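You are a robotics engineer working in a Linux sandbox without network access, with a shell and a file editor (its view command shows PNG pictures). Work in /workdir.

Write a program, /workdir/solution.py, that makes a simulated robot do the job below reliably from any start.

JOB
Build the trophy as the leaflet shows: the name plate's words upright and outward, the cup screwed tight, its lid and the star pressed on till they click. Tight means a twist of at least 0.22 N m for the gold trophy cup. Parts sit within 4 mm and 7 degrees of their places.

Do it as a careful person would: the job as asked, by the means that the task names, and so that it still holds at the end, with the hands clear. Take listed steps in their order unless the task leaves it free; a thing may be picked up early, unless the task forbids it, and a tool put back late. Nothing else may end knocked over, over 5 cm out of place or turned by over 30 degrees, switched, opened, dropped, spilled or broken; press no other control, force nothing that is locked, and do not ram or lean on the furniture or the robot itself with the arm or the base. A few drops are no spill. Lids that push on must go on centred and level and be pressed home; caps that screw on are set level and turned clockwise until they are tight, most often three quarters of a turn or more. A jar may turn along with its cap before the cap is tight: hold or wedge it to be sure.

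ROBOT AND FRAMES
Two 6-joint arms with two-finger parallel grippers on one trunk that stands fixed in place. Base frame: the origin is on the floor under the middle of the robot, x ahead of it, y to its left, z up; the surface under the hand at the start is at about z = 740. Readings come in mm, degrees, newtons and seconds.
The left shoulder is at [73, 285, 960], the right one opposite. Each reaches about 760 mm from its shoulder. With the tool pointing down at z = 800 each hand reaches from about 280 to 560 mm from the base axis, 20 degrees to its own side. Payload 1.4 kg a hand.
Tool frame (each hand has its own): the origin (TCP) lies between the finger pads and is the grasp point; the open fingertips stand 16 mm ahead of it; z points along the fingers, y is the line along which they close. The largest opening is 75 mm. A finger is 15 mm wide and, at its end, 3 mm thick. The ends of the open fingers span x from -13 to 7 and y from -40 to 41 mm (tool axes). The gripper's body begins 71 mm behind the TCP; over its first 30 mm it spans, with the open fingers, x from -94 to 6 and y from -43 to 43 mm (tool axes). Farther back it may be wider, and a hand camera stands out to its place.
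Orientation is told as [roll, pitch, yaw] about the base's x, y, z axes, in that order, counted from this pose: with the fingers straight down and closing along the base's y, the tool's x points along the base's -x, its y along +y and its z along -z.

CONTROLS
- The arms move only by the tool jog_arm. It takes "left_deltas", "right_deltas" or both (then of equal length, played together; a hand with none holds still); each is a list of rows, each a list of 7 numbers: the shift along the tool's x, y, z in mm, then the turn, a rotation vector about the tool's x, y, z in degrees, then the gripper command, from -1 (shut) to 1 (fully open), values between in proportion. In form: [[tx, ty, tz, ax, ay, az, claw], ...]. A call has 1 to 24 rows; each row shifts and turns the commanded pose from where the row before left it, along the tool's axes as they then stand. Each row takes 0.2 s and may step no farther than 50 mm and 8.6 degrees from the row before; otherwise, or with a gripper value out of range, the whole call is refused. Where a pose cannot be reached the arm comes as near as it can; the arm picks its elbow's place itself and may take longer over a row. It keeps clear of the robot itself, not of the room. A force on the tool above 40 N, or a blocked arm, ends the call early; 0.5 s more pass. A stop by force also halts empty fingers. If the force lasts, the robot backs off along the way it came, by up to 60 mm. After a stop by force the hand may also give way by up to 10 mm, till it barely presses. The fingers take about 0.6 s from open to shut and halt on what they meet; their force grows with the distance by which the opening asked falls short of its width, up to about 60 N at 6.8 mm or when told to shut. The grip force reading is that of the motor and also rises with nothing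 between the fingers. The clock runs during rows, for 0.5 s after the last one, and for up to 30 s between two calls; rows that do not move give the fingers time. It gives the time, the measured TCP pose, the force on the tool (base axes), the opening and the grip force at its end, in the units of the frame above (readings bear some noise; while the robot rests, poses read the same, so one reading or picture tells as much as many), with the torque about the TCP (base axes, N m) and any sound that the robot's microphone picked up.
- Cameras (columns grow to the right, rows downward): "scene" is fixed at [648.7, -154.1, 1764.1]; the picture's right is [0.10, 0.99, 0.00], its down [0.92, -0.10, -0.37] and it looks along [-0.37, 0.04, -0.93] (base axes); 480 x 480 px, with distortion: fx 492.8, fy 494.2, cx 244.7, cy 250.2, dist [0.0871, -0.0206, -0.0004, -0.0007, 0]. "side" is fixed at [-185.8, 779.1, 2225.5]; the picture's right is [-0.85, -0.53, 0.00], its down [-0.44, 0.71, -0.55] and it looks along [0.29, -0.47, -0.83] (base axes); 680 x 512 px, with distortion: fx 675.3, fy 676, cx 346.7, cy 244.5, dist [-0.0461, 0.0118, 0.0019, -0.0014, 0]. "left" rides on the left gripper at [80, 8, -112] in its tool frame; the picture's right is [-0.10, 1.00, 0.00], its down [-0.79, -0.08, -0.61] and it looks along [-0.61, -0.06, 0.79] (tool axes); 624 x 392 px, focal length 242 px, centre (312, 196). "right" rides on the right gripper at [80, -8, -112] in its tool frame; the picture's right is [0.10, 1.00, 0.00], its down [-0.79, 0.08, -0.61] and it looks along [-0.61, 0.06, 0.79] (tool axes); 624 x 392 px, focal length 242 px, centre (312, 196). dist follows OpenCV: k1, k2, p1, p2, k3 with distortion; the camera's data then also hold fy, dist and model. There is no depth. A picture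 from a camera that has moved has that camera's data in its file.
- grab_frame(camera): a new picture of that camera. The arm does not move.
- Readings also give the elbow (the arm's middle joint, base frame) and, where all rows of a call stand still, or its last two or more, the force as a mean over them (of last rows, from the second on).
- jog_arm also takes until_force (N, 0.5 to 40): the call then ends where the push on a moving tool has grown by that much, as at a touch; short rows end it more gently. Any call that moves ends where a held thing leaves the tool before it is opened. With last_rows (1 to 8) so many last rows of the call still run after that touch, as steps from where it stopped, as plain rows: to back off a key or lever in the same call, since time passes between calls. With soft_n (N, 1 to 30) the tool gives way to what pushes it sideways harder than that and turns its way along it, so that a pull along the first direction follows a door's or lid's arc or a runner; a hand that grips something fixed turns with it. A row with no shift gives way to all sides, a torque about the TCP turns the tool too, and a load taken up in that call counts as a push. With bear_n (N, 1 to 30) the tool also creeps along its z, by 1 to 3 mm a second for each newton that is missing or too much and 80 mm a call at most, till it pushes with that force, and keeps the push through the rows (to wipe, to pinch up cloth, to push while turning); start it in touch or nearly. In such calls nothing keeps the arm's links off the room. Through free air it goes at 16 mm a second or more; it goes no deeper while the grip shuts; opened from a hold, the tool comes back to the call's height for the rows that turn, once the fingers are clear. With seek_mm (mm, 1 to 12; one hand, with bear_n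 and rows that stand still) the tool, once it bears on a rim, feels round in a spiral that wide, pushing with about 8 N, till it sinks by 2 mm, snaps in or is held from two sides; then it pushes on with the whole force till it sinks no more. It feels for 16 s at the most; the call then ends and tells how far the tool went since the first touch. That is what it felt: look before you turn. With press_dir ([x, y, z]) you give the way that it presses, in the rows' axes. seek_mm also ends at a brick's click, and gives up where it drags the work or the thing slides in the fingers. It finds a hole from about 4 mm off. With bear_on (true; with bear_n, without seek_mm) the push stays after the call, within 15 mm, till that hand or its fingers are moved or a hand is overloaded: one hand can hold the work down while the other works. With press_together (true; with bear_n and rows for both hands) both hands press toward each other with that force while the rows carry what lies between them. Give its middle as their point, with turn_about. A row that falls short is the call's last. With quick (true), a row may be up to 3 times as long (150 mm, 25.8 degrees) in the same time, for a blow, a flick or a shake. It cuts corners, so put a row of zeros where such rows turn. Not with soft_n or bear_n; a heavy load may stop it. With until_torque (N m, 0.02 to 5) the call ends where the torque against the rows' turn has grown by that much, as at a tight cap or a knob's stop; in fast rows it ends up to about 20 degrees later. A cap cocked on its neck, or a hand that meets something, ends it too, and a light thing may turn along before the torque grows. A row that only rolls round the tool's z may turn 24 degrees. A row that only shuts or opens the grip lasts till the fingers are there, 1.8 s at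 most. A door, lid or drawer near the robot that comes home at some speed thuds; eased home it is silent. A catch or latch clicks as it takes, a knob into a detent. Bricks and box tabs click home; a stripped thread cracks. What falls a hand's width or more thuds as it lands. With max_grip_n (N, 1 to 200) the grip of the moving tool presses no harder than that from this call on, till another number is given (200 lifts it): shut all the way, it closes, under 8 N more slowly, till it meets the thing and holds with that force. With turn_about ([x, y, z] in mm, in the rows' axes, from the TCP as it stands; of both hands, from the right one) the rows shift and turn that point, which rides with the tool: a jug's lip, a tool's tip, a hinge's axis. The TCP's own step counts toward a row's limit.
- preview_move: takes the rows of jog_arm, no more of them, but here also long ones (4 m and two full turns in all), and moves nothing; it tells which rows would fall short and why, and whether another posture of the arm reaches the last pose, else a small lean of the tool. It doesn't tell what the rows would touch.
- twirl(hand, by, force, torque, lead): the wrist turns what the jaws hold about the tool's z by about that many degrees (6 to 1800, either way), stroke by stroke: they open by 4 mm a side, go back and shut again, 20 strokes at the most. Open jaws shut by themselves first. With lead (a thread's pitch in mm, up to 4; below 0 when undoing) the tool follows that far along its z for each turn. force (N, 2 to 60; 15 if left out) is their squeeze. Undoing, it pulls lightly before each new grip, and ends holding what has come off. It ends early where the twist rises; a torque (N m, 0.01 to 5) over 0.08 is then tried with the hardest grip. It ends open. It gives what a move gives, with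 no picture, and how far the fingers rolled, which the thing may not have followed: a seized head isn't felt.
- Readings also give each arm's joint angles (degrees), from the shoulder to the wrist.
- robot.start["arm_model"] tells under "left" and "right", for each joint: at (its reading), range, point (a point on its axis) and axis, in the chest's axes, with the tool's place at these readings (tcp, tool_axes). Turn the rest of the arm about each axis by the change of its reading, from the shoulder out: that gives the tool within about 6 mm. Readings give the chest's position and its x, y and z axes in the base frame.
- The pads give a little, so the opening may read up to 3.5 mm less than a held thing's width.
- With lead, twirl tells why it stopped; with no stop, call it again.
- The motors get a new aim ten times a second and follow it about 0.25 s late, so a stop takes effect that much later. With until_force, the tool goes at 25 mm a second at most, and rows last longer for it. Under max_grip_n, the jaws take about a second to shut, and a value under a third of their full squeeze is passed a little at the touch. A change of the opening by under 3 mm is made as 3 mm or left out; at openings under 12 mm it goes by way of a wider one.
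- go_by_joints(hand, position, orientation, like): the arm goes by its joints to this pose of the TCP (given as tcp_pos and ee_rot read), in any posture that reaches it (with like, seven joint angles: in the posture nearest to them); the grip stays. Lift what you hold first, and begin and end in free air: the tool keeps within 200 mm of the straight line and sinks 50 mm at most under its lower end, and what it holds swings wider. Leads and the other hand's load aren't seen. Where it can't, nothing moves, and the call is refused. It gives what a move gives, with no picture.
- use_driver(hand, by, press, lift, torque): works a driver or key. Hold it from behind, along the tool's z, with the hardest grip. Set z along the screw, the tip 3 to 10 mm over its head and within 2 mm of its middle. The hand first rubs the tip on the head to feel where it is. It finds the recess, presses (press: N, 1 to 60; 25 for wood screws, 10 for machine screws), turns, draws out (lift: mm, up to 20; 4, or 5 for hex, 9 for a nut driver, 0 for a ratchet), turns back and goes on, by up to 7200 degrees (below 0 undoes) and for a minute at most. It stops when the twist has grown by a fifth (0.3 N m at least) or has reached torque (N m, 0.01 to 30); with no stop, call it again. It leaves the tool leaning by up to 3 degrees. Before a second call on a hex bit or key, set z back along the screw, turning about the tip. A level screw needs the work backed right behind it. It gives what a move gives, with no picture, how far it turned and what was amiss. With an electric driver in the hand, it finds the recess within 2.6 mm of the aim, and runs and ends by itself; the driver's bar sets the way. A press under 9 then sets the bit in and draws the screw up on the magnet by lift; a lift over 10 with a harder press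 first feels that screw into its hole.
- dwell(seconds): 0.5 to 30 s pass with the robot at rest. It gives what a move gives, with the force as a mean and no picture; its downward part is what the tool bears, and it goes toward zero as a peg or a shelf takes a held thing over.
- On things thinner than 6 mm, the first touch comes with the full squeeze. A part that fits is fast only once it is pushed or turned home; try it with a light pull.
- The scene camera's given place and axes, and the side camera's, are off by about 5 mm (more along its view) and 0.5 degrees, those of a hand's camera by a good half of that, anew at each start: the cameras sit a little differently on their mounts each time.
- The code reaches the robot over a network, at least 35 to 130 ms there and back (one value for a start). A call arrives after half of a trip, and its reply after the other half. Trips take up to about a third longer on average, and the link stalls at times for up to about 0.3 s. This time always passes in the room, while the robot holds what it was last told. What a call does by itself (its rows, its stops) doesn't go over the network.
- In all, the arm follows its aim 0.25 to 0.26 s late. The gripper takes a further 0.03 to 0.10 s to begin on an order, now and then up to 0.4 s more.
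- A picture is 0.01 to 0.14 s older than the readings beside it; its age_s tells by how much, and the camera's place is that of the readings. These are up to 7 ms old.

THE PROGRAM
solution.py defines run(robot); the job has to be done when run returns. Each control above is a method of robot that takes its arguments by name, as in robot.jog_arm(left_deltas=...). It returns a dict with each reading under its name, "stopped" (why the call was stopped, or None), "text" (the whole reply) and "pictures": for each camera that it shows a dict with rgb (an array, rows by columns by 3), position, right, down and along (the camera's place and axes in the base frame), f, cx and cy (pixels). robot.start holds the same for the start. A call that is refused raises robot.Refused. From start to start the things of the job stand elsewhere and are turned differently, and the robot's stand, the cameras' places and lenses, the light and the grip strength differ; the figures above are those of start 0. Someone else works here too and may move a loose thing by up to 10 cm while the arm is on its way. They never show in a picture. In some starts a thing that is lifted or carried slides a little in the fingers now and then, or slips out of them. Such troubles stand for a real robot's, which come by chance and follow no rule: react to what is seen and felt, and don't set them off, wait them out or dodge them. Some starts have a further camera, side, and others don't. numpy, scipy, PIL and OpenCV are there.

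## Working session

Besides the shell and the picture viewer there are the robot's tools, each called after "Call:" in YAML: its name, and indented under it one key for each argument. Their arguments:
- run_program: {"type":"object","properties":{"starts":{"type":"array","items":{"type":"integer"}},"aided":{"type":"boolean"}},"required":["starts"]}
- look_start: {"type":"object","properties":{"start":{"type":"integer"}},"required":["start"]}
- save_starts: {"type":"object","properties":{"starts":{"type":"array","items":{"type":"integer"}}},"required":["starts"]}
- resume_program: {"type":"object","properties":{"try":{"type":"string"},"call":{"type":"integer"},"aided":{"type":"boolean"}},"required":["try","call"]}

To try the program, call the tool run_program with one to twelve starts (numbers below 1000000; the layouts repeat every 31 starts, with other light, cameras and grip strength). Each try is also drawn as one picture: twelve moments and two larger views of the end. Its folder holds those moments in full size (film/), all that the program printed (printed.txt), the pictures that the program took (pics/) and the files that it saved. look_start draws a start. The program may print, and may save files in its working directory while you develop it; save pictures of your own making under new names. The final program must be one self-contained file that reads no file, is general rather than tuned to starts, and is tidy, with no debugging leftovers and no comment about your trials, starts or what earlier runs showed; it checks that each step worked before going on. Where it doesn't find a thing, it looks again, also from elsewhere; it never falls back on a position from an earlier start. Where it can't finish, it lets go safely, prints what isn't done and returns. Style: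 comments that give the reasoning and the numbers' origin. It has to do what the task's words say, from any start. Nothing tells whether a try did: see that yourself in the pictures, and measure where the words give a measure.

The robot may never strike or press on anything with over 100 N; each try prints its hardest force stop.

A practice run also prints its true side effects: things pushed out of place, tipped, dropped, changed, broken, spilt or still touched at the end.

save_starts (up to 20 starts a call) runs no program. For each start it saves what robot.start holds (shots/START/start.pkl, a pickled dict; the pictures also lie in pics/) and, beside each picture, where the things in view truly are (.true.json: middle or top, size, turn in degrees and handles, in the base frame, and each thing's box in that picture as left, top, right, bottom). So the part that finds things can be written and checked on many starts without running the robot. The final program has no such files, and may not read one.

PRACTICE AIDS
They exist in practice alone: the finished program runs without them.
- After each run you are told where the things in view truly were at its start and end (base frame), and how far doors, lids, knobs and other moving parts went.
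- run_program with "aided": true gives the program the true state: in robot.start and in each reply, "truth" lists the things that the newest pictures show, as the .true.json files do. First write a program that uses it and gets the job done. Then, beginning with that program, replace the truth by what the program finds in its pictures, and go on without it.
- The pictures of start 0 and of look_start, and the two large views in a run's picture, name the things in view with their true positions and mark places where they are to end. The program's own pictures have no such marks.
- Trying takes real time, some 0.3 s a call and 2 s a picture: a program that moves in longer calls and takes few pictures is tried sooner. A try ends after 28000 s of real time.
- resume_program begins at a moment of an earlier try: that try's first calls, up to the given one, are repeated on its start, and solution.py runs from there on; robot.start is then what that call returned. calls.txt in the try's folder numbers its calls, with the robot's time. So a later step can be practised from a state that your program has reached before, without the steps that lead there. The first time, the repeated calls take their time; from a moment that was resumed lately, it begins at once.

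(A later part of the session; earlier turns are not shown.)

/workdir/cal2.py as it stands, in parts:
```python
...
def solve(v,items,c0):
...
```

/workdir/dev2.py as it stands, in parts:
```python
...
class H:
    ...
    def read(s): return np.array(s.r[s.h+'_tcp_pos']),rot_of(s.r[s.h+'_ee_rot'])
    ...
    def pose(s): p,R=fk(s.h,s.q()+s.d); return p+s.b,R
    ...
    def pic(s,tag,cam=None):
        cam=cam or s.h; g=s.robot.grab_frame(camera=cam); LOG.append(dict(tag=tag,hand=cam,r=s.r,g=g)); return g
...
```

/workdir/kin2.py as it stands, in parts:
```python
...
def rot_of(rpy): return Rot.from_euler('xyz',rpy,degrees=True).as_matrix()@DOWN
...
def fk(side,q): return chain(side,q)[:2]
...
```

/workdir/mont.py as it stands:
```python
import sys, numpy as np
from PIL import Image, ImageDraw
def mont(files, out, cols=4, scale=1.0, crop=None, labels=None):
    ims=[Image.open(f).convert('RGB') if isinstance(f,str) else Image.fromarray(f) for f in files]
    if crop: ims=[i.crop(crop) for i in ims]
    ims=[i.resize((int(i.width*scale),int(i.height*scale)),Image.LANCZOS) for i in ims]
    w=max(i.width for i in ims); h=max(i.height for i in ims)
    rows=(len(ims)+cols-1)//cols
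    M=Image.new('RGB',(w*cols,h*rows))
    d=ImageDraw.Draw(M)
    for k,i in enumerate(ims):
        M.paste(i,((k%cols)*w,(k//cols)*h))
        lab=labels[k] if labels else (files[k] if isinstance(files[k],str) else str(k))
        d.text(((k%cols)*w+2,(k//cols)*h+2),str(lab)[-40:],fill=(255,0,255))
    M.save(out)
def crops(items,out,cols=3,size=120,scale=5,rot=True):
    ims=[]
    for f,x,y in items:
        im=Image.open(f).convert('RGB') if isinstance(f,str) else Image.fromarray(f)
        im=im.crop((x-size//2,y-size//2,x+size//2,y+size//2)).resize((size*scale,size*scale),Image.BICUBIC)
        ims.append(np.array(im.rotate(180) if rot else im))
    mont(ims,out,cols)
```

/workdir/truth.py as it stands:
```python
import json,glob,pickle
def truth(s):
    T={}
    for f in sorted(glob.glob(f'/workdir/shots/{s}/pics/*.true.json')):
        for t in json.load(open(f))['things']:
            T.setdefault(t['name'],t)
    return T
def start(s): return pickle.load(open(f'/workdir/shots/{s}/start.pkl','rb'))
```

View /workdir/tmp/a.png

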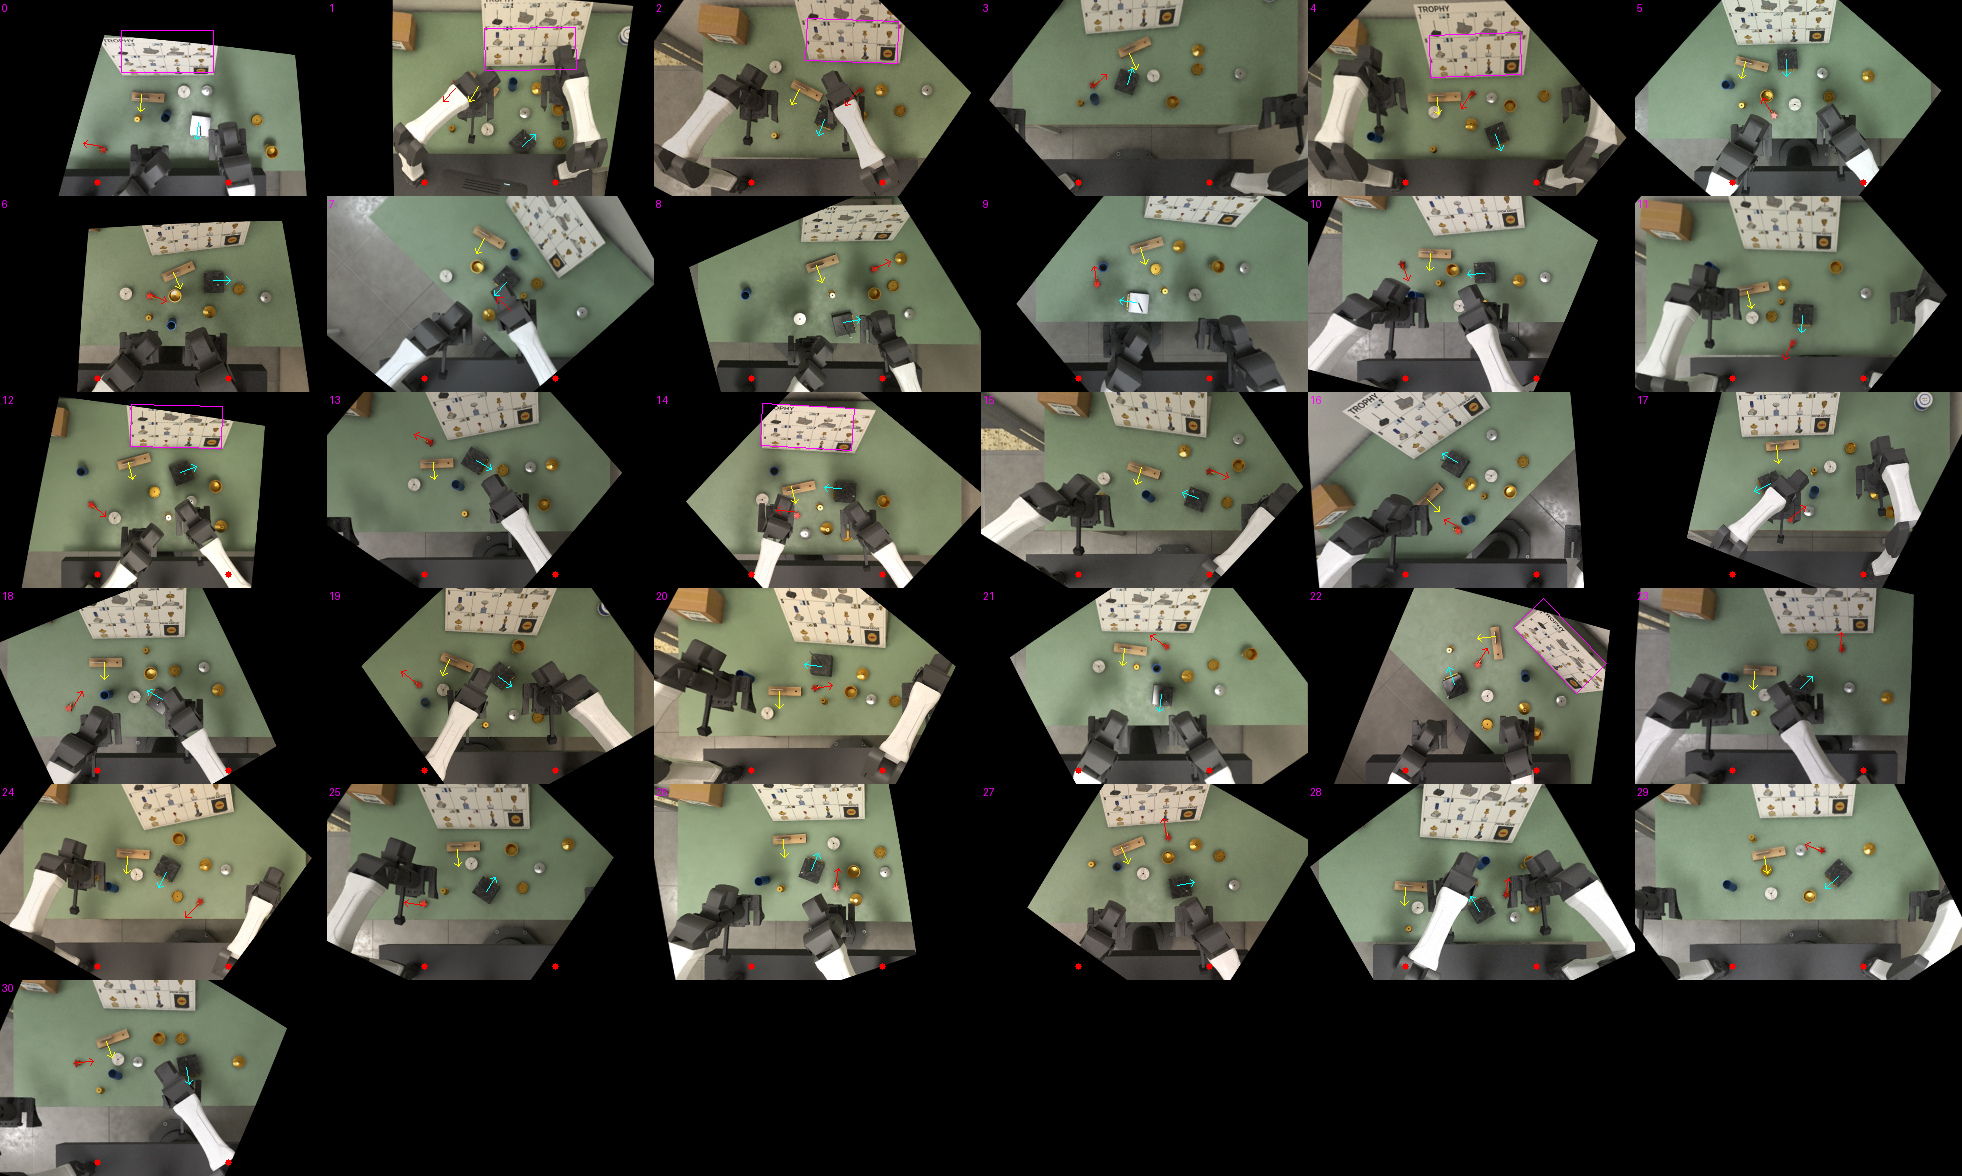

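```bash
mkdir -p /workdir/src; cd /workdir/src; cat > a_geo.py <<'E'
import copy
import itertools
from functools import cached_property

import cv2
import numpy as np
from scipy.optimize import linear_sum_assignment
from scipy.spatial.transform import Rotation

# ---------------------------------------------------------------------------------------------
# Geometry. Poses are 4 x 4 matrices; lengths are in mm, angles in degrees.
# ---------------------------------------------------------------------------------------------

TABLE = 740.0                                   # height of the work top, from the job sheet
X, Y, Z = np.eye(3)
DOWN = np.diag([-1.0, 1.0, -1.0, 1.0])          # the tool's axes at roll = pitch = yaw = 0
norm = np.linalg.norm


def shift(*offset):
    """A translation, given as three numbers or as one vector."""
    T = np.eye(4)
    T[:3, 3] = np.ravel(offset)
    return T


def turn(axis, degrees):
    """A rotation about a unit axis; an array of angles gives an array of poses."""
    a = np.radians(degrees)[..., None, None]
    K = np.zeros((4, 4))
    K[:3, :3] = np.cross(np.eye(3), axis)
    return np.eye(4) + np.sin(a) * K + (1 - np.cos(a)) * (K @ K)


def twist(vector):
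    """The rotation with this rotation vector."""
    T = np.eye(4)
    T[:3, :3] = Rotation.from_rotvec(vector, degrees=True).as_matrix()
    return T


def rotvec(T):
    return Rotation.from_matrix(T[..., :3, :3]).as_rotvec(degrees=True)


def inverse(T):
    return np.linalg.inv(T)


def place(T):
    return T[..., :3, 3]


def carry(T, points):
    return np.asarray(points, float) @ T[:3, :3].T + place(T)


def about(point, T):
    """The rotation T, made about the given point."""
    return shift(point) @ T @ shift(-np.asarray(point))


def at(point, T):
    """The orientation of T, put at the given point."""
    T = T.copy()
    T[:3, 3] = point
    return T


def between(A, B, part):
    """The pose that part of the way from A to B."""
    return at(place(A) + part * (place(B) - place(A)), twist(part * rotvec(B @ inverse(A))) @ A)


def heading(vector):
    return np.degrees(np.arctan2(vector[1], vector[0]))


def angle(u, v):
    return np.degrees(np.arctan2(norm(np.cross(u, v)), np.dot(u, v)))


def aligning(u, v):
    """The least rotation that brings direction u onto direction v."""
    axis = np.cross(u, v)
    return twist(axis / max(norm(axis), 1e-12) * angle(u, v))


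def wrap(degrees, period=360):
    return (degrees + period / 2) % period - period / 2


# ---------------------------------------------------------------------------------------------
# The arms' kinematics in closed form. Link lengths and joint ranges are those of
# robot.start["arm_model"], less its third joint, which is locked. side is 1 (left) or -1.
# ---------------------------------------------------------------------------------------------

RANGES = np.array([[-148, 173], [-88, 118], [2, 175], [-88, 88], [2, 178], [-118, 118]], float)
UPPER_ARM, FOREARM, WRIST_DROP = 264.0, np.array([245.0, 0, 60]), 74.0
WRIST_TO_TCP = np.array([-44.0, 0, -166.3])


def shoulder(side):
    return np.array([60.0, 300.0 * side, 960.0])


def chain(side, q):
    """Tool pose, joint places and joint axes for joint angles q (any leading shape)."""
    q = np.moveaxis(np.asarray(q, float), -1, 0)
    links = [(shoulder(side), -side * Z, q[0]), (20 * X, Y, q[1]), (UPPER_ARM * Z, Y, q[2] - 90),
             (FOREARM, Y, q[3] - 90), (-WRIST_DROP * Z, side * X, q[4] - 90), (0 * Z, side * Z, q[5])]
    T, places, axes = np.eye(4), [], []
    for offset, axis, degrees in links:
        T = T @ shift(offset) @ turn(axis, degrees)
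        places.append(place(T))
        axes.append(T[..., :3, :3] @ axis)
    return T @ shift(WRIST_TO_TCP) @ DOWN, np.stack(places, -2), np.stack(axes, -2)


def solve_joints(side, T):
    """Elbow-up joint angles for tool poses T (any leading shape); NaN where it is too far."""
    flange = T @ DOWN @ shift(-WRIST_TO_TCP)
    x, y, z = np.moveaxis(place(flange) - shoulder(side), -1, 0)
    azimuth = np.degrees(np.arctan2(y, x))
    M = turn(Z, -azimuth) @ flange
    pitch = np.arctan2(M[..., 0, 2], M[..., 2, 2])
    swing = np.degrees(np.arcsin(np.clip(-M[..., 1, 2], -1, 1)))
    roll = np.degrees(np.arctan2(M[..., 1, 0], M[..., 1, 1]))
    out, up = np.hypot(x, y) - 20 + WRIST_DROP * np.sin(pitch), z + WRIST_DROP * np.cos(pitch)
    span, a, b = np.hypot(out, up), UPPER_ARM, norm(FOREARM)
    with np.errstate(invalid='ignore'):
        lean = np.degrees(np.arctan2(out, up) - np.arccos((a * a + span ** 2 - b * b) / (2 * a * span)))
        bend = np.degrees(np.arccos((span ** 2 - a * a - b * b) / (2 * a * b))) + heading(FOREARM[::2])
    return np.stack([-side * azimuth, lean, bend, np.degrees(pitch) - lean - bend + 180,
                     90 + side * swing, side * roll], -1)


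def leeway(q):
    """Degrees left to the nearest joint limit; very negative where there is no solution."""
    return np.nan_to_num(np.minimum(q - RANGES[:, 0], RANGES[:, 1] - q).min(-1), nan=-999)
E
cat > b_shapes.py <<'E'


# ---------------------------------------------------------------------------------------------
# Shapes. Each piece tells what lies inside it, which edges it offers to an eye (points,
# tangents, weights) and which point sets make up its outline.
# ---------------------------------------------------------------------------------------------

GREEN, GREY, GOLD, RED, BLUE = range(5)         # colour classes; GOLD takes in wood, GREY black and white
SKIN = 0.15                                     # an edge must not be hidden by its own surface


def circle(radius, z, count):
    a = np.linspace(0, 2 * np.pi, count, endpoint=False)
    return np.c_[radius * np.cos(a), radius * np.sin(a), np.full(count, z)]


def segment(a, b, step, weight):
    count = int(norm(b - a) / step + 0.5)
    u = (np.arange(count)[:, None] + 0.5) / max(count, 1)
    return np.c_[a + u * (b - a), np.tile(np.r_[b - a, weight], (count, 1))]


class Lathe:
    """A turned piece: outer and bore are (radius, z) profiles, rings its crisp circular edges.

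    Polished flanks mirror the table, so that their outline is faint; flank is its weight.
    """

    def __init__(self, colour, outer, bore=(), rings=(), flank=1.0):
        self.colour, self.rings, self.flank = colour, rings, flank
        self.outer, self.bore = np.array(outer, float), np.array(bore, float).reshape(-1, 2)
        self.patches = [np.vstack([circle(*a, 20), circle(*b, 20)]) for a, b in zip(outer, outer[1:])]

    def inside(self, P):
        r, z = np.hypot(P[..., 0], P[..., 1]), P[..., 2]
        solid = r < np.interp(z, self.outer[:, 1], self.outer[:, 0]) - SKIN
        if len(self.bore):
            solid &= r > np.interp(z, self.bore[:, 1], self.bore[:, 0], -1, -1) + SKIN
        return solid & (z > self.outer[0, 1] + SKIN) & (z < self.outer[-1, 1] - SKIN)

    def edges(self, eye, step):
        found = []
        for radius, z in self.rings:
            P = circle(radius, z, int(max(10, 2 * np.pi * radius / step)))
            found.append(np.c_[P, -P[:, 1], P[:, 0], 0 * P[:, 0], np.ones(len(P))])
        # The outline of the flanks: ring points where the surface turns away from the eye.
        reach, bearing = max(norm(eye[:2]), 1e-6), heading(eye)
        slopes = np.arctan2(*np.diff(self.outer, axis=0).T)

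        def grazing(radius, z, slope):
            cosine = (radius + np.tan(slope) * (eye[2] - z)) / reach
            return np.degrees(np.arccos(np.clip(cosine, -1, 1)))

        for a, b, slope in zip(self.outer, self.outer[1:], slopes):
            half = grazing(*a, slope)
            for sign in (-1, 1) if 0 < half < 180 else ():
                ends = carry(turn(Z, bearing + sign * half), [[a[0], 0, a[1]], [b[0], 0, b[1]]])
                found.append(segment(*ends, step, self.flank))
        for (radius, z), below, above in zip(self.outer, np.r_[np.pi / 2, slopes], np.r_[slopes, -np.pi / 2]):
            if below > above and (radius, z) not in self.rings:
                P = circle(radius, z, int(max(10, 2 * np.pi * radius / step)))
                off = abs(wrap(heading(P.T) - bearing))
                P = P[(off > grazing(radius, z, below)) & (off < grazing(radius, z, above))]
                found.append(np.c_[P, -P[:, 1], P[:, 0], 0 * P[:, 0], np.full(len(P), self.flank)])
        return np.vstack(found)


class Prism:
    """A polygon drawn out from z = low to z = high."""

    def __init__(self, colour, polygon, low, high, weight=1.0):
        self.colour, self.weight, self.low, self.high = colour, weight, low, high
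        self.polygon = np.array(polygon, float)
        self.sides = list(zip(self.polygon, np.roll(self.polygon, -1, 0)))
        middle = self.polygon.mean(0)
        self.patches = [np.array([[*p, z] for p in (a, b, middle) for z in (low, high)]) for a, b in self.sides]

    def inside(self, P):
        middle = self.polygon.mean(0)
        x, y = (P[..., k] + SKIN * np.sign(P[..., k] - middle[k]) for k in (0, 1))
        solid = np.zeros(x.shape, bool)
        for a, b in self.sides:
            if a[1] != b[1]:
                solid ^= ((a[1] > y) != (b[1] > y)) & (x < a[0] + (y - a[1]) * (b[0] - a[0]) / (b[1] - a[1]))
        return solid & (P[..., 2] > self.low + SKIN) & (P[..., 2] < self.high - SKIN)

    def edges(self, eye, step):
        lines = [(np.r_[a, z], np.r_[b, z]) for a, b in self.sides for z in (self.low, self.high)]
        lines += [(np.r_[a, self.low], np.r_[a, self.high]) for a in self.polygon]
        return np.vstack([segment(a, b, step, self.weight) for a, b in lines])


def box(colour, xs, ys, zs, weight=1.0):
    return Prism(colour, [(xs[i], ys[j]) for i, j in ((0, 0), (1, 0), (1, 1), (0, 1))], *zs, weight)


class Finger:
    """A finger that lies on the +y side of its pad's plane; rows are (z, least x, most x, thickness)."""

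    colour = GREY

    def __init__(self, rows, grown=0.0):
        self.rows = np.array(rows, float) + grown * np.array([0, -1, 1, 1])
        self.rows[-1, 0] += grown
        corners = [[(x, y, z) for x in (x0, x1) for y in (0, thick)] for z, x0, x1, thick in self.rows]
        self.corners = np.array(corners)
        self.patches = [np.vstack(pair) for pair in zip(self.corners, self.corners[1:])]

    def inside(self, P):
        x0, x1, thick = (np.interp(P[..., 2], self.rows[:, 0], self.rows[:, k], np.nan, np.nan) for k in (1, 2, 3))
        return (P[..., 0] > x0 + SKIN) & (P[..., 0] < x1 - SKIN) & (P[..., 1] > SKIN) & (P[..., 1] < thick - SKIN)

    def edges(self, eye, step):
        """The outline that the hand's own camera sees: the pad's far edge, the back's near edge, the tip."""
        line = np.vstack([self.corners[1:, 0], self.corners[:0:-1, 3]])
        return np.vstack([segment(a, b, step, 1.0) for a, b in zip(line, line[1:])])


class Model:
    """Pieces, each with its pose in the model's frame."""

    # Distances along a line of sight at which it is tested for cover: fine near the edge itself.
    SIGHT = np.r_[np.arange(0.6, 6, 0.6), np.arange(6, 30, 1.5), np.arange(30, 200, 3)]

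    def __init__(self, *pieces):
        self.pieces = [p if isinstance(p, tuple) else (p, np.eye(4)) for p in pieces]

    def __add__(self, other):
        return Model(*self.pieces, *other.pieces)

    def moved(self, T):
        return Model(*[(piece, T @ P) for piece, P in self.pieces])

    @cached_property
    def points(self):
        return np.vstack([carry(T, np.vstack(piece.patches)) for piece, T in self.pieces])

    @cached_property
    def middle(self):
        return (self.points.min(0) + self.points.max(0)) / 2

    def hides(self, points, eye):
        ways = (eye - points) / norm(eye - points, axis=1, keepdims=True)
        hidden = np.zeros(len(points), bool)
        for piece, T in self.pieces:
            corners = np.vstack(piece.patches)
            samples = carry(inverse(T), points)[:, None] + (ways @ T[:3, :3])[:, None] * self.SIGHT[:, None]
            near = ((samples > corners.min(0) - 1) & (samples < corners.max(0) + 1)).all(2)
            hidden[np.nonzero(near)[0][piece.inside(samples[near])]] = True
        return hidden

    def edges(self, eye, step):
        """Rows of point, tangent and weight for the edges that the eye sees."""
        found = []
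        for piece, T in self.pieces:
            E = piece.edges(carry(inverse(T), eye), step)
            found.append(np.c_[carry(T, E[:, :3]), E[:, 3:6] @ T[:3, :3].T, E[:, 6]])
        E = np.vstack(found)
        E = E[E[:, 6] > 0]
        E[:, 3:6] /= norm(E[:, 3:6], axis=1, keepdims=True)
        return E[~self.hides(E[:, :3], eye)]
E
cd ..; cat > tmp/fing.py <<'E'
import pickle,sys,cv2
sys.path.insert(0,'/workdir')
exec(open('src/a_geo.py').read()); exec(open('src/b_shapes.py').read())
from mont import *
from truth import *
import kin2
from scipy.optimize import least_squares
np.set_printoptions(precision=2,suppress=True,linewidth=170)
q=np.array([20,10,90,60,70,30.])
for s,h in((1,'left'),(-1,'right')):
    T=chain(s,q)[0]; p,R=kin2.fk(h,q); print(abs(T[:3,3]-p).max(),abs(T[:3,:3]-R).max(),solve_joints(s,T),solve_joints(s,np.array([T,shift(900,0,0)@T])))
def mount(r,pic,h):
    R=kin2.rot_of(r[h+'_ee_rot']); p=np.array(r[h+'_tcp_pos']); T=np.eye(4)
    T[:3,3]=R.T@(np.array(pic['position'])-p); T[:3,:3]=R.T@Rotation.from_matrix(np.c_[pic['right'],pic['down'],pic['along']]).as_matrix(); return T
M={}
for h in('left','right'):
    Ms=np.array([mount(start(s),start(s)['pictures'][h],h) for s in range(31)]); print(h,place(Ms).mean(0),place(Ms).std(0),rotvec(Ms).mean(0),rotvec(Ms).std(0)); M[h]=shift(place(Ms).mean(0))@twist(rotvec(Ms).mean(0))
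D=pickle.load(open('runs/025_start0/log.pkl','rb'))
for e in D['log'][:4]+D['log'][13:16]:
    h=e['hand']; m=mount(e['r'],e['g']['pictures'][h],h); print(h,place(m),rotvec(m))
obs=[]
for e in D['log']:
    if e['tag']!='fingers' or e['r'][e['hand']+'_opening']<25: continue
    h=e['hand']; g=e['g']['pictures'][h]['rgb'][...,1].astype(np.float32); g=cv2.resize(g,None,fx=4,fy=4,interpolation=cv2.INTER_CUBIC)
    hi=cv2.dilate(g,np.ones((17,17))); lo=cv2.erode(g,np.ones((17,17))); m=((g<(hi+lo)/2)&(hi-lo>35))|(hi<70)
    n,lab=cv2.connectedComponents(m.astype(np.uint8)); m=(lab==lab[340*4,312*4]).astype(np.uint8)
    C=max(cv2.findContours(m,cv2.RETR_EXTERNAL,cv2.CHAIN_APPROX_NONE)[0],key=len)[::6,0]; C=(C+.5)/4
    obs.append((h,e['r'][h+'_opening'],C[C[:,1]<256]))
def sd(poly,P):
    return np.array([-cv2.pointPolygonTest(poly,(float(x),float(y)),True) for x,y in P])
def res(x,show=False):
    rows=x[:20].reshape(5,4); F=Finger(rows); out=[]
    for h,o,C in obs:
        k=20+6*(h=='right'); cam=shift(x[k:k+3])@M[h]@twist(x[k+3:k+6]); d=[]
        for s in(1,-1):
            for P in F.patches:
                Xc=carry(inverse(cam),(P+[0,o/2,0])*[1,s,1]); uv=(Xc[:,:2]/Xc[:,2:]*241.9+[312,196]).astype(np.float32)
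                d.append(sd(cv2.convexHull(uv),C))
        out.append(np.min(d,0)+.12)
    if show: print([round(float(np.median(abs(o))),2) for o in out])
    return np.r_[np.concatenate(out)*.5,(x[:20]-x0[:20])/6,x[20:]/np.tile([3,3,3,.35,.35,.35],2),(x[16]-16)*5]
x0=np.r_[np.array([[-57,-60,18,19],[-45,-52,16,18],[-3,-14,7,6.5],[12,-6,4,3],[16,-2,2,2.3]]).ravel(),np.zeros(12)]+1e-3
r=least_squares(res,x0,loss='soft_l1',f_scale=.3,diff_step=None,x_scale=1,jac=lambda x:np.array([(res(x+.03*e)-res(x-.03*e))/.06 for e in np.eye(32)]).T,max_nfev=25)
print(r.x[:20].reshape(5,4),r.x[20:].reshape(2,6)); res(r.x,True)
E
time python tmp/fing.py
```

```text
0.0 0.0 [20. 10. 90. 60. 70. 30.] [[20.   10.   90.   60.   70.   30.  ]
 [ 5.48   nan   nan   nan 65.69 15.02]]
0.0 0.0 [20. 10. 90. 60. 70. 30.] [[20.   10.   90.   60.   70.   30.  ]
 [ 5.48   nan   nan   nan 65.69 15.02]]
left [  80.04    7.82 -111.1 ] [0.57 0.59 0.22] [-28.43 -31.37  91.75] [0.06 0.06 0.08]
right [  80.08   -7.87 -112.22] [0.18 0.18 0.16] [-30.56 -27.71  81.08] [0.06 0.06 0.08]
left [  79.31    7.94 -111.28] [-28.59 -31.25  91.81]
right [  79.96   -7.28 -112.14] [-30.49 -27.63  81.2 ]
left [  79.28    8.19 -111.6 ] [-28.48 -31.26  91.84]
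right [  79.89   -7.49 -112.17] [-30.57 -27.57  81.18]
right [  79.9    -7.97 -112.28] [-30.69 -27.78  81.15]
right [  79.85   -8.06 -112.34] [-30.71 -27.84  81.09]
right [  79.98   -7.92 -112.03] [-30.65 -27.83  81.17]
[[-58.03 -60.     7.47  56.75]
 [-54.6  -53.35   9.24  26.04]
 [-10.32 -21.37   9.8    7.29]
 [  7.37  -9.26   9.92   4.12]
 [ 15.75  -0.73   9.94   2.58]] [[ 4.25  0.7  -3.61 -0.04 -0.09 -0.23]
 [ 0.19  1.38  4.23 -0.04  0.44 -0.04]]
[0.25, 0.23, 0.13, 0.15, 0.45, 0.16, 0.15, 0.2]
real	0m34.649s
user	0m36.388s
sys	0m0.416s
```

```bash
cd /workdir/src; cat > d_view.py <<'E'


# ---------------------------------------------------------------------------------------------
# Pictures: colour classes, and the fit of a model's edges.
# ---------------------------------------------------------------------------------------------

UNSEEN = 5                                      # class of the pixels that the hand itself covers


def camera_pose(picture):
    axes = np.c_[picture['right'], picture['down'], picture['along']]
    return shift(picture['position']) @ twist(Rotation.from_matrix(axes).as_rotvec(degrees=True))


class View:
    """A picture without distortion, and the pose that its camera is taken to have."""

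    def __init__(self, picture, table_hue=None):
        self.f, self.centre = picture['f'], np.array([picture['cx'], picture['cy']]) - 0.5
        self.pose, self.cover, self.reading = camera_pose(picture), Model(), None
        rgb = picture['rgb']
        if 'dist' in picture:
            ideal = np.array([[self.f, 0, self.centre[0]], [0, self.f, self.centre[1]], [0, 0, 1]])
            lens = ideal.copy()
            lens[1, 1] = picture['fy']
            rgb = cv2.undistort(rgb, lens, np.array(picture['dist']), None, ideal)
        self.rgb, self.size = rgb.astype(np.float32), np.array(rgb.shape[1::-1])
        # Log ratios of the channels are the same in light and shade. Counted from the table's own
        # ratios, they don't depend on a camera's colour cast either.
        log = np.log(cv2.GaussianBlur(self.rgb, (0, 0), 0.7) + 8)
        hue = log[..., 1:2] - log[..., ::2]
        if table_hue is None:
            table_hue = np.median(hue[(hue[..., 0] > 0) & (hue.sum(2) > 0.27) & (log.mean(2) > 4)], axis=0)
        self.table_hue = table_hue
        over_red, over_blue = np.moveaxis(hue - table_hue, 2, 0)
        self.labels = np.select(
            [(abs(over_red) < 0.075) & (abs(over_blue) < 0.13) & (log.mean(2) > 3.6),
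             (over_red < -0.65) & (over_blue < -0.5 * over_red - 0.3),
             (over_blue < -0.5) & (over_red > 0.1),
             over_blue - 0.7 * over_red > 0.26],
            [GREEN, RED, BLUE, GOLD], GREY).astype(np.uint8)
        # Edges are looked for in brightness and, with more weight, in hue: shadows have none.
        log = np.log(self.rgb + 20)
        self.tones = np.dstack([log.mean(2), 2 * (log[..., 1] - log[..., 0]), 1.2 * (log[..., 1] - log[..., 2])])

    def posed(self, pose):
        """The same picture, in a frame in which its camera has that pose."""
        view = copy.copy(self)
        view.pose, view.cover = pose, self.cover.moved(pose @ inverse(self.pose))
        return view

    def pixels(self, points):
        P = carry(inverse(self.pose), points)
        return P[..., :2] / np.maximum(P[..., 2:], 1e-3) * self.f + self.centre

    def shows(self, pixels, border=3):
        return ((pixels > border) & (pixels < self.size - 1 - border)).all(-1)

    def rays(self, pixels):
        flat = (np.asarray(pixels) - self.centre) / self.f
        ways = np.concatenate([flat, np.ones_like(flat[..., :1])], -1) @ self.pose[:3, :3].T
        return ways / norm(ways, axis=-1, keepdims=True)

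    def on_level(self, pixels, z):
        ways = self.rays(pixels)
        return place(self.pose) + ways * (z - self.pose[2, 3]) / np.minimum(ways[..., 2:], -1e-3)

    def paint(self, model, canvas, corner=(0, 0), colour=None):
        """Draws the model's pieces, the farthest first, in their colour classes."""
        patches = [(piece.colour, carry(T, P)) for piece, T in model.pieces for P in piece.patches]
        for own, P in sorted(patches, key=lambda patch: -norm(patch[1].mean(0) - place(self.pose))):
            outline = cv2.convexHull(np.clip((self.pixels(P) - corner) * 8, -3e4, 3e4).astype(np.int32))
            cv2.fillConvexPoly(canvas, outline, int(own if colour is None else colour), shift=3)
        return canvas

    def blobs(self, colours):
        """Middle (pixels), area and long axis of each patch of these colour classes."""
        mask = cv2.morphologyEx(np.isin(self.labels, colours).astype(np.uint8), cv2.MORPH_OPEN, np.ones((3, 3)))
        found = []
        for outline in cv2.findContours(mask, cv2.RETR_CCOMP, cv2.CHAIN_APPROX_NONE)[0]:
            m = cv2.moments(outline)
            if m['m00'] > 15 and cv2.contourArea(outline, oriented=True) < 0:
                slope = 0.5 * np.arctan2(2 * m['mu11'], m['mu20'] - m['mu02'])
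                found.append((np.array([m['m10'], m['m01']]) / m['m00'], m['m00'] + len(outline) / 2,
                              np.array([np.cos(slope), np.sin(slope)])))
        return found

    def likeness(self, model):
        """0 to 1: the overlap of the model's colours with the picture's, close around the model."""
        uv = self.pixels(model.points)
        low, high = np.maximum(uv.min(0) - 6, 0).astype(int), np.minimum(uv.max(0) + 7, self.size).astype(int)
        if (high - low < 8).any():
            return 0.0
        seen = self.labels[low[1]:high[1], low[0]:high[0]]
        drawn = self.paint(model, np.zeros(seen.shape, np.uint8), low)
        near = (cv2.dilate(drawn, np.ones((9, 9))) > 0) & (seen != UNSEEN)
        pairs = [(drawn > 0, seen > 0)] + [(drawn == c, seen == c) for c in {p.colour for p, _ in model.pieces}]
        if (near & (drawn > 0)).sum() < 40:
            return 0.0
        return np.mean([((a & b & near).sum() + 5) / (((a | b) & near).sum() + 5) for a, b in pairs])

    def contour(self, model, T, cover):
        """The edges of the model at pose T that show in this picture, about 2.5 pixels apart."""
        eye = carry(inverse(T), place(self.pose))
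        E = model.edges(eye, 2.5 * norm(eye - model.middle) / self.f)
        E = E[self.shows(self.pixels(carry(T, E[:, :3])))]
        return E[~cover.hides(carry(T, E[:, :3]), place(self.pose))]

    def normals(self, E, T):
        points = carry(T, E[:, :3])
        uv = self.pixels(points)
        along = self.pixels(points + 0.2 * E[:, 3:6] @ T[:3, :3].T) - uv
        return points, uv, along[:, ::-1] * [-1, 1] / (norm(along, axis=1, keepdims=True) + 1e-9)

    def profiles(self, image, uv, normals, steps):
        """The image across each edge point, as a mean over three pixels along the edge."""
        grid = uv[:, None] + normals[:, None] * steps[:, None]
        along = normals[:, None, ::-1] * [-1, 1]
        return np.mean([cv2.remap(image, (grid + k * along).astype(np.float32), None, cv2.INTER_CUBIC,
                                  borderMode=cv2.BORDER_REPLICATE) for k in (-1, 0, 1)], axis=0)

    def nearest_edges(self, uv, normals, reach):
        """Offset of the likeliest edge along each normal, and its strength from 0 to 1."""
        steps = np.arange(-reach - 2, reach + 2.01, 0.5)
        slope, plain = (norm(P[:, 2:] - P[:, :-2], axis=2) for P in
                        (self.profiles(image, uv, normals, steps) for image in (self.tones, self.rgb)))
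        steps, rows = steps[1:-1], np.arange(len(uv))
        peak = (slope[:, 2:-2] >= slope[:, 1:-3]) & (slope[:, 2:-2] > slope[:, 3:-1])
        merit = peak * np.minimum(slope, 0.2 + 0.2 * slope)[:, 2:-2] * np.exp(-(steps[2:-2] / reach) ** 2)
        k = merit.argmax(1) + 2
        strength = np.clip((slope[rows, k] - 0.03) / 0.1, 0, 1) * peak[rows, k - 2]
        # The logarithm shifts an edge to its dark side, so its exact place is taken from plain values.
        k += np.argmax([plain[rows, k + d] for d in (-1, 0, 1)], axis=0) - 1
        a, b, c = (plain[rows, k + d] for d in (-1, 0, 1))
        return steps[k] + np.clip(0.25 * (a - c) / np.minimum(a - 2 * b + c, -1e-6), -0.25, 0.25), strength

    def best_shift(self, uv, normals, weights, reach):
        """The shift in whole pixels that lays the most edge points on edges of their own direction."""
        low = np.floor(uv.min(0)) - reach - 3
        size = (np.ceil(uv.max(0)) + reach + 4 - low).astype(int)
        tones = cv2.warpAffine(self.tones, np.c_[np.eye(2), -low], tuple(size), borderMode=cv2.BORDER_REPLICATE)
        gy, gx = np.gradient(cv2.GaussianBlur(tones, (0, 0), 0.8), axis=(0, 1))
        xx, xy, yy = (gx * gx).sum(2), (gx * gy).sum(2), (gy * gy).sum(2)
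        shifts = np.mgrid[-reach:reach + 1, -reach:reach + 1].reshape(2, -1).T
        u, v = np.moveaxis(np.round(uv - low).astype(int) + shifts[:, None], 2, 0)
        nx, ny = normals.T
        across = np.maximum(nx * nx * xx[v, u] + 2 * nx * ny * xy[v, u] + ny * ny * yy[v, u], 0)
        response = np.sqrt(across) - np.sqrt(np.maximum(xx[v, u] + yy[v, u] - across, 0))
        merit = np.tanh(np.maximum(response, 0) / 0.08) @ weights
        return shifts[np.argmax(merit * (1 - 0.15 * (norm(shifts, axis=1) / reach) ** 2))]

    def fit(self, model, guess, spread, reach=0, cover=None):
        """Fits the model's edges to the picture's.

        spread: how far the guess may be off, as three shifts of the model's middle and three
        turns about it. reach: pixels to search for the whole model first. Returns a Fit.
        """
        cover = self.cover if cover is None else self.cover + cover
        prior = np.diag(1 / np.square(np.asarray(spread, float)))
        pivot, T, state = carry(guess, model.middle), guess, np.zeros(6)
        for band in ([0] if reach else []) + [4, 3, 2, 2, 1.5, 1.5]:
            if band in (0, 4, 2):
                E = self.contour(model, T, cover)
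                if len(E) < 12:
                    return Fit(guess, 0.0, np.zeros((6, 6)))
            points, uv, normals = self.normals(E, T)
            if band:
                offsets, strength = self.nearest_edges(uv, normals, band)
            else:
                offsets, strength = normals @ self.best_shift(uv, normals, E[:, 6], reach), 1.0
            P = carry(inverse(self.pose), points)
            slope = np.c_[normals, -(normals * P[:, :2]).sum(1) / P[:, 2]] * self.f / P[:, 2:] @ self.pose[:3, :3].T
            J = np.c_[slope, np.radians(np.cross(points - pivot - state[:3], slope))]
            step = np.zeros(6)
            for _ in range(4):
                # Neighbouring points share their errors, so each counts as if it were off by a pixel.
                weights = E[:, 6] * strength / (1 + ((offsets - J @ step) / (band / 3 or 99)) ** 2)
                information = J.T @ (J * weights[:, None])
                step = np.linalg.solve(information + prior, J.T @ (weights * offsets) - prior @ state)
            state += step
            T = shift(state[:3]) @ about(pivot, twist(state[3:])) @ guess
        support = np.average(strength * np.exp(-((offsets - J @ step) / 0.9) ** 2), weights=E[:, 6])
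        return Fit(T, support, information)


class Fit:
    """A fitted pose, the share of edges that bear it out, and the fit's information matrix."""

    def __init__(self, pose, support, information):
        self.pose, self.support, self.information = pose, support, information
E
cd ..; cat > lab.py <<'E'
import pickle,sys,glob,time,os
for f in sorted(glob.glob('/workdir/src/[a-y]_*.py')): exec(compile(open(f).read(),f,'exec'))
from mont import mont,crops
from truth import truth,start
np.set_printoptions(precision=2,suppress=True,linewidth=170)
PAL=np.array([[0,90,0],[200,200,200],[255,200,0],[255,0,0],[0,0,255],[0,0,0]],np.uint8)
def tcp(r,h): return shift(r[h+'_tcp_pos'])@twist(Rotation.from_euler('xyz',r[h+'_ee_rot'],degrees=True).as_rotvec(degrees=True))@DOWN
def overlay(view,items,scale=3,crop=None,gamma=.8):
    im=cv2.resize((255*(view.rgb/255)**gamma).astype(np.uint8),None,fx=scale,fy=scale,interpolation=cv2.INTER_CUBIC)
    for model,T in items:
        E=view.contour(model,T,view.cover)
        if not len(E): continue
        for u,w in zip((view.pixels(carry(T,E[:,:3]))+.5)*scale-.5,E[:,6]):
            x,y=int(round(u[0])),int(round(u[1])); im[max(y-(scale>3),0):y+1,max(x-(scale>3),0):x+1]=(255,0,255) if w>.6 else (0,255,255)
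    if crop is not None:
        x,y,r=crop; x=np.clip(x,0,view.size[0]); y=np.clip(y,0,view.size[1]); im=np.pad(im,((r*scale,)*2,(r*scale,)*2,(0,0)))[int(y)*scale:(int(y)+2*r)*scale,int(x)*scale:(int(x)+2*r)*scale]
    return np.ascontiguousarray(im)
def load(run): return pickle.load(open(f'/workdir/runs/{run}/log.pkl','rb'))
E
cat > tmp/fing2.py <<'E'
exec(open('/workdir/lab.py').read())
from scipy.optimize import least_squares
MOUNT={'left':shift(80,7.85,-111.1)@twist([-28.43,-31.37,91.75]),'right':shift(80,-7.85,-112.2)@twist([-30.56,-27.71,81.08])}
FLIP=np.diag([1.,-1,1,1])
def fingers(rows,o): F=Finger(rows); return Model((F,shift(0,o/2,0)),(F,FLIP@shift(0,o/2,0)))
rows=np.array([[-58.03,-60,7.47,28],[-54.6,-53.35,9.24,26.04],[-10.32,-21.37,9.8,7.29],[7.37,-9.26,9.92,4.12],[15.75,-0.73,9.94,2.58]])
V=[]
for s in range(31):
    S=start(s)
    for h in MOUNT: V.append([View(S['pictures'][h],np.array([.15,.17])).posed(MOUNT[h]),75,np.eye(4),h])
for e in load('025_start0')['log']:
    if e['tag']=='fingers' and 25<e['r'][e['hand']+'_opening']<70: V.append([View(e['g']['pictures'][e['hand']],np.array([.15,.17])).posed(MOUNT[e['hand']]),e['r'][e['hand']+'_opening'],np.eye(4),e['hand']])
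body=Model(box(GREY,(-94,8),(-60,60),(-100,-57)))
r0=rows.copy()
for it in range(5):
    A=[];b=[];sup=[]
    for e in V:
        v,o,_,h=e; m=fingers(rows,o); f=v.fit(m,np.eye(4),[3,3,3,.4,.4,.4],14,body); e[2]=f.pose; sup.append(f.support)
        if f.support<.6: continue
        E=v.contour(m,f.pose,body); P,uv,n=v.normals(E,f.pose); off,w=v.nearest_edges(uv,n,2); w=w/(1+(off/.5)**2)
        Pc=carry(inverse(v.pose),P); g=np.c_[n,-(n*Pc[:,:2]).sum(1)/Pc[:,2]]*v.f/Pc[:,2:]@v.pose[:3,:3].T
        Jp=np.c_[g,np.radians(np.cross(P-m.middle,g))]; Js=np.zeros((len(P),5,4)); back=abs(E[:,1])>o/2+.01
        for k in range(5):
            u=np.interp(E[:,2],rows[:,0],np.eye(5)[k]); fr=np.interp(E[:,2],rows[:,0],rows[:,3]); fr=np.clip((abs(E[:,1])-o/2)/fr,0,1)
            Js[:,k,0]=u*g[:,2]; Js[:,k,1]=u*g[:,0]*(1-fr); Js[:,k,2]=u*g[:,0]*fr; Js[:,k,3]=u*g[:,1]*np.sign(E[:,1])*fr
        Js=Js.reshape(len(P),-1); st=np.r_[carry(f.pose,m.middle)-m.middle,rotvec(f.pose)]; pr=np.diag(1/np.square([3,3,3,.4,.4,.4]))
        Hp=Jp.T@(Jp*w[:,None])+pr; Hx=Js.T@(Jp*w[:,None]); A.append(Js.T@(Js*w[:,None])-Hx@np.linalg.solve(Hp,Hx.T)); b.append(Js.T@(w*off)-Hx@np.linalg.solve(Hp,Jp.T@(w*off)-pr@st))
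    pr=np.diag(np.full(20,1/4.)); pr[16,16]=20; d=np.linalg.solve(sum(A)+pr,sum(b)-pr@(rows-r0).ravel()); rows=rows+d.reshape(5,4)
    print(np.percentile(sup,[0,10,50]),abs(d).max())
print(rows)
for h in MOUNT:
    T=np.array([e[2] for e,s in zip(V[:62],sup) if e[3]==h and s>.6]); print(h,len(T),place(T).mean(0),place(T).std(0),rotvec(T).mean(0),rotvec(T).std(0))
print([place(e[2]) for e in V[:2]+V[62:]])
o=np.argsort(sup)
mont([overlay(V[i][0],[(fingers(rows,V[i][1]),V[i][2])],2,(312,200,150)) for i in list(o[:3])+[0,1,66]],'tmp/a.png',3)
E
time python tmp/fing2.py
```

```text
[0.85 0.89 0.92] 4.418582229733001
[0.87 0.92 0.95] 1.105924548071552
[0.88 0.93 0.96] 0.5404601893378496
[0.88 0.93 0.96] 0.23974752339105068
[0.88 0.93 0.95] 0.08799213872194026
[[-58.03 -60.     7.47  28.  ]
 [-55.74 -51.87  10.65  21.43]
 [-13.6  -25.94   8.37   6.49]
 [  3.86 -14.49   7.77   3.93]
 [ 15.6   -3.41   7.73   1.62]]
left 31 [-0.94  0.57  0.09] [2.47 1.92 3.11] [ 0.09  0.04 -0.12] [0.17 0.18 0.08]
right 31 [-0.41 -0.4  -1.54] [1.94 1.73 2.58] [-0.12  0.01  0.12] [0.13 0.15 0.06]
[array([-1.55, -0.49,  5.05]), array([ 2.56, -2.44, -3.45]), array([-1.22, -0.49,  4.41]), array([ 2.77, -2.5 , -3.73]), array([-0.83, -0.41,  3.89]), array([ 3.09, -2.52, -4.1 ]), array([-0.15, -0.32,  2.96]), array([ 3.41, -2.56, -4.12])]
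real	0m14.482s
user	0m13.859s
sys	0m0.648s
```

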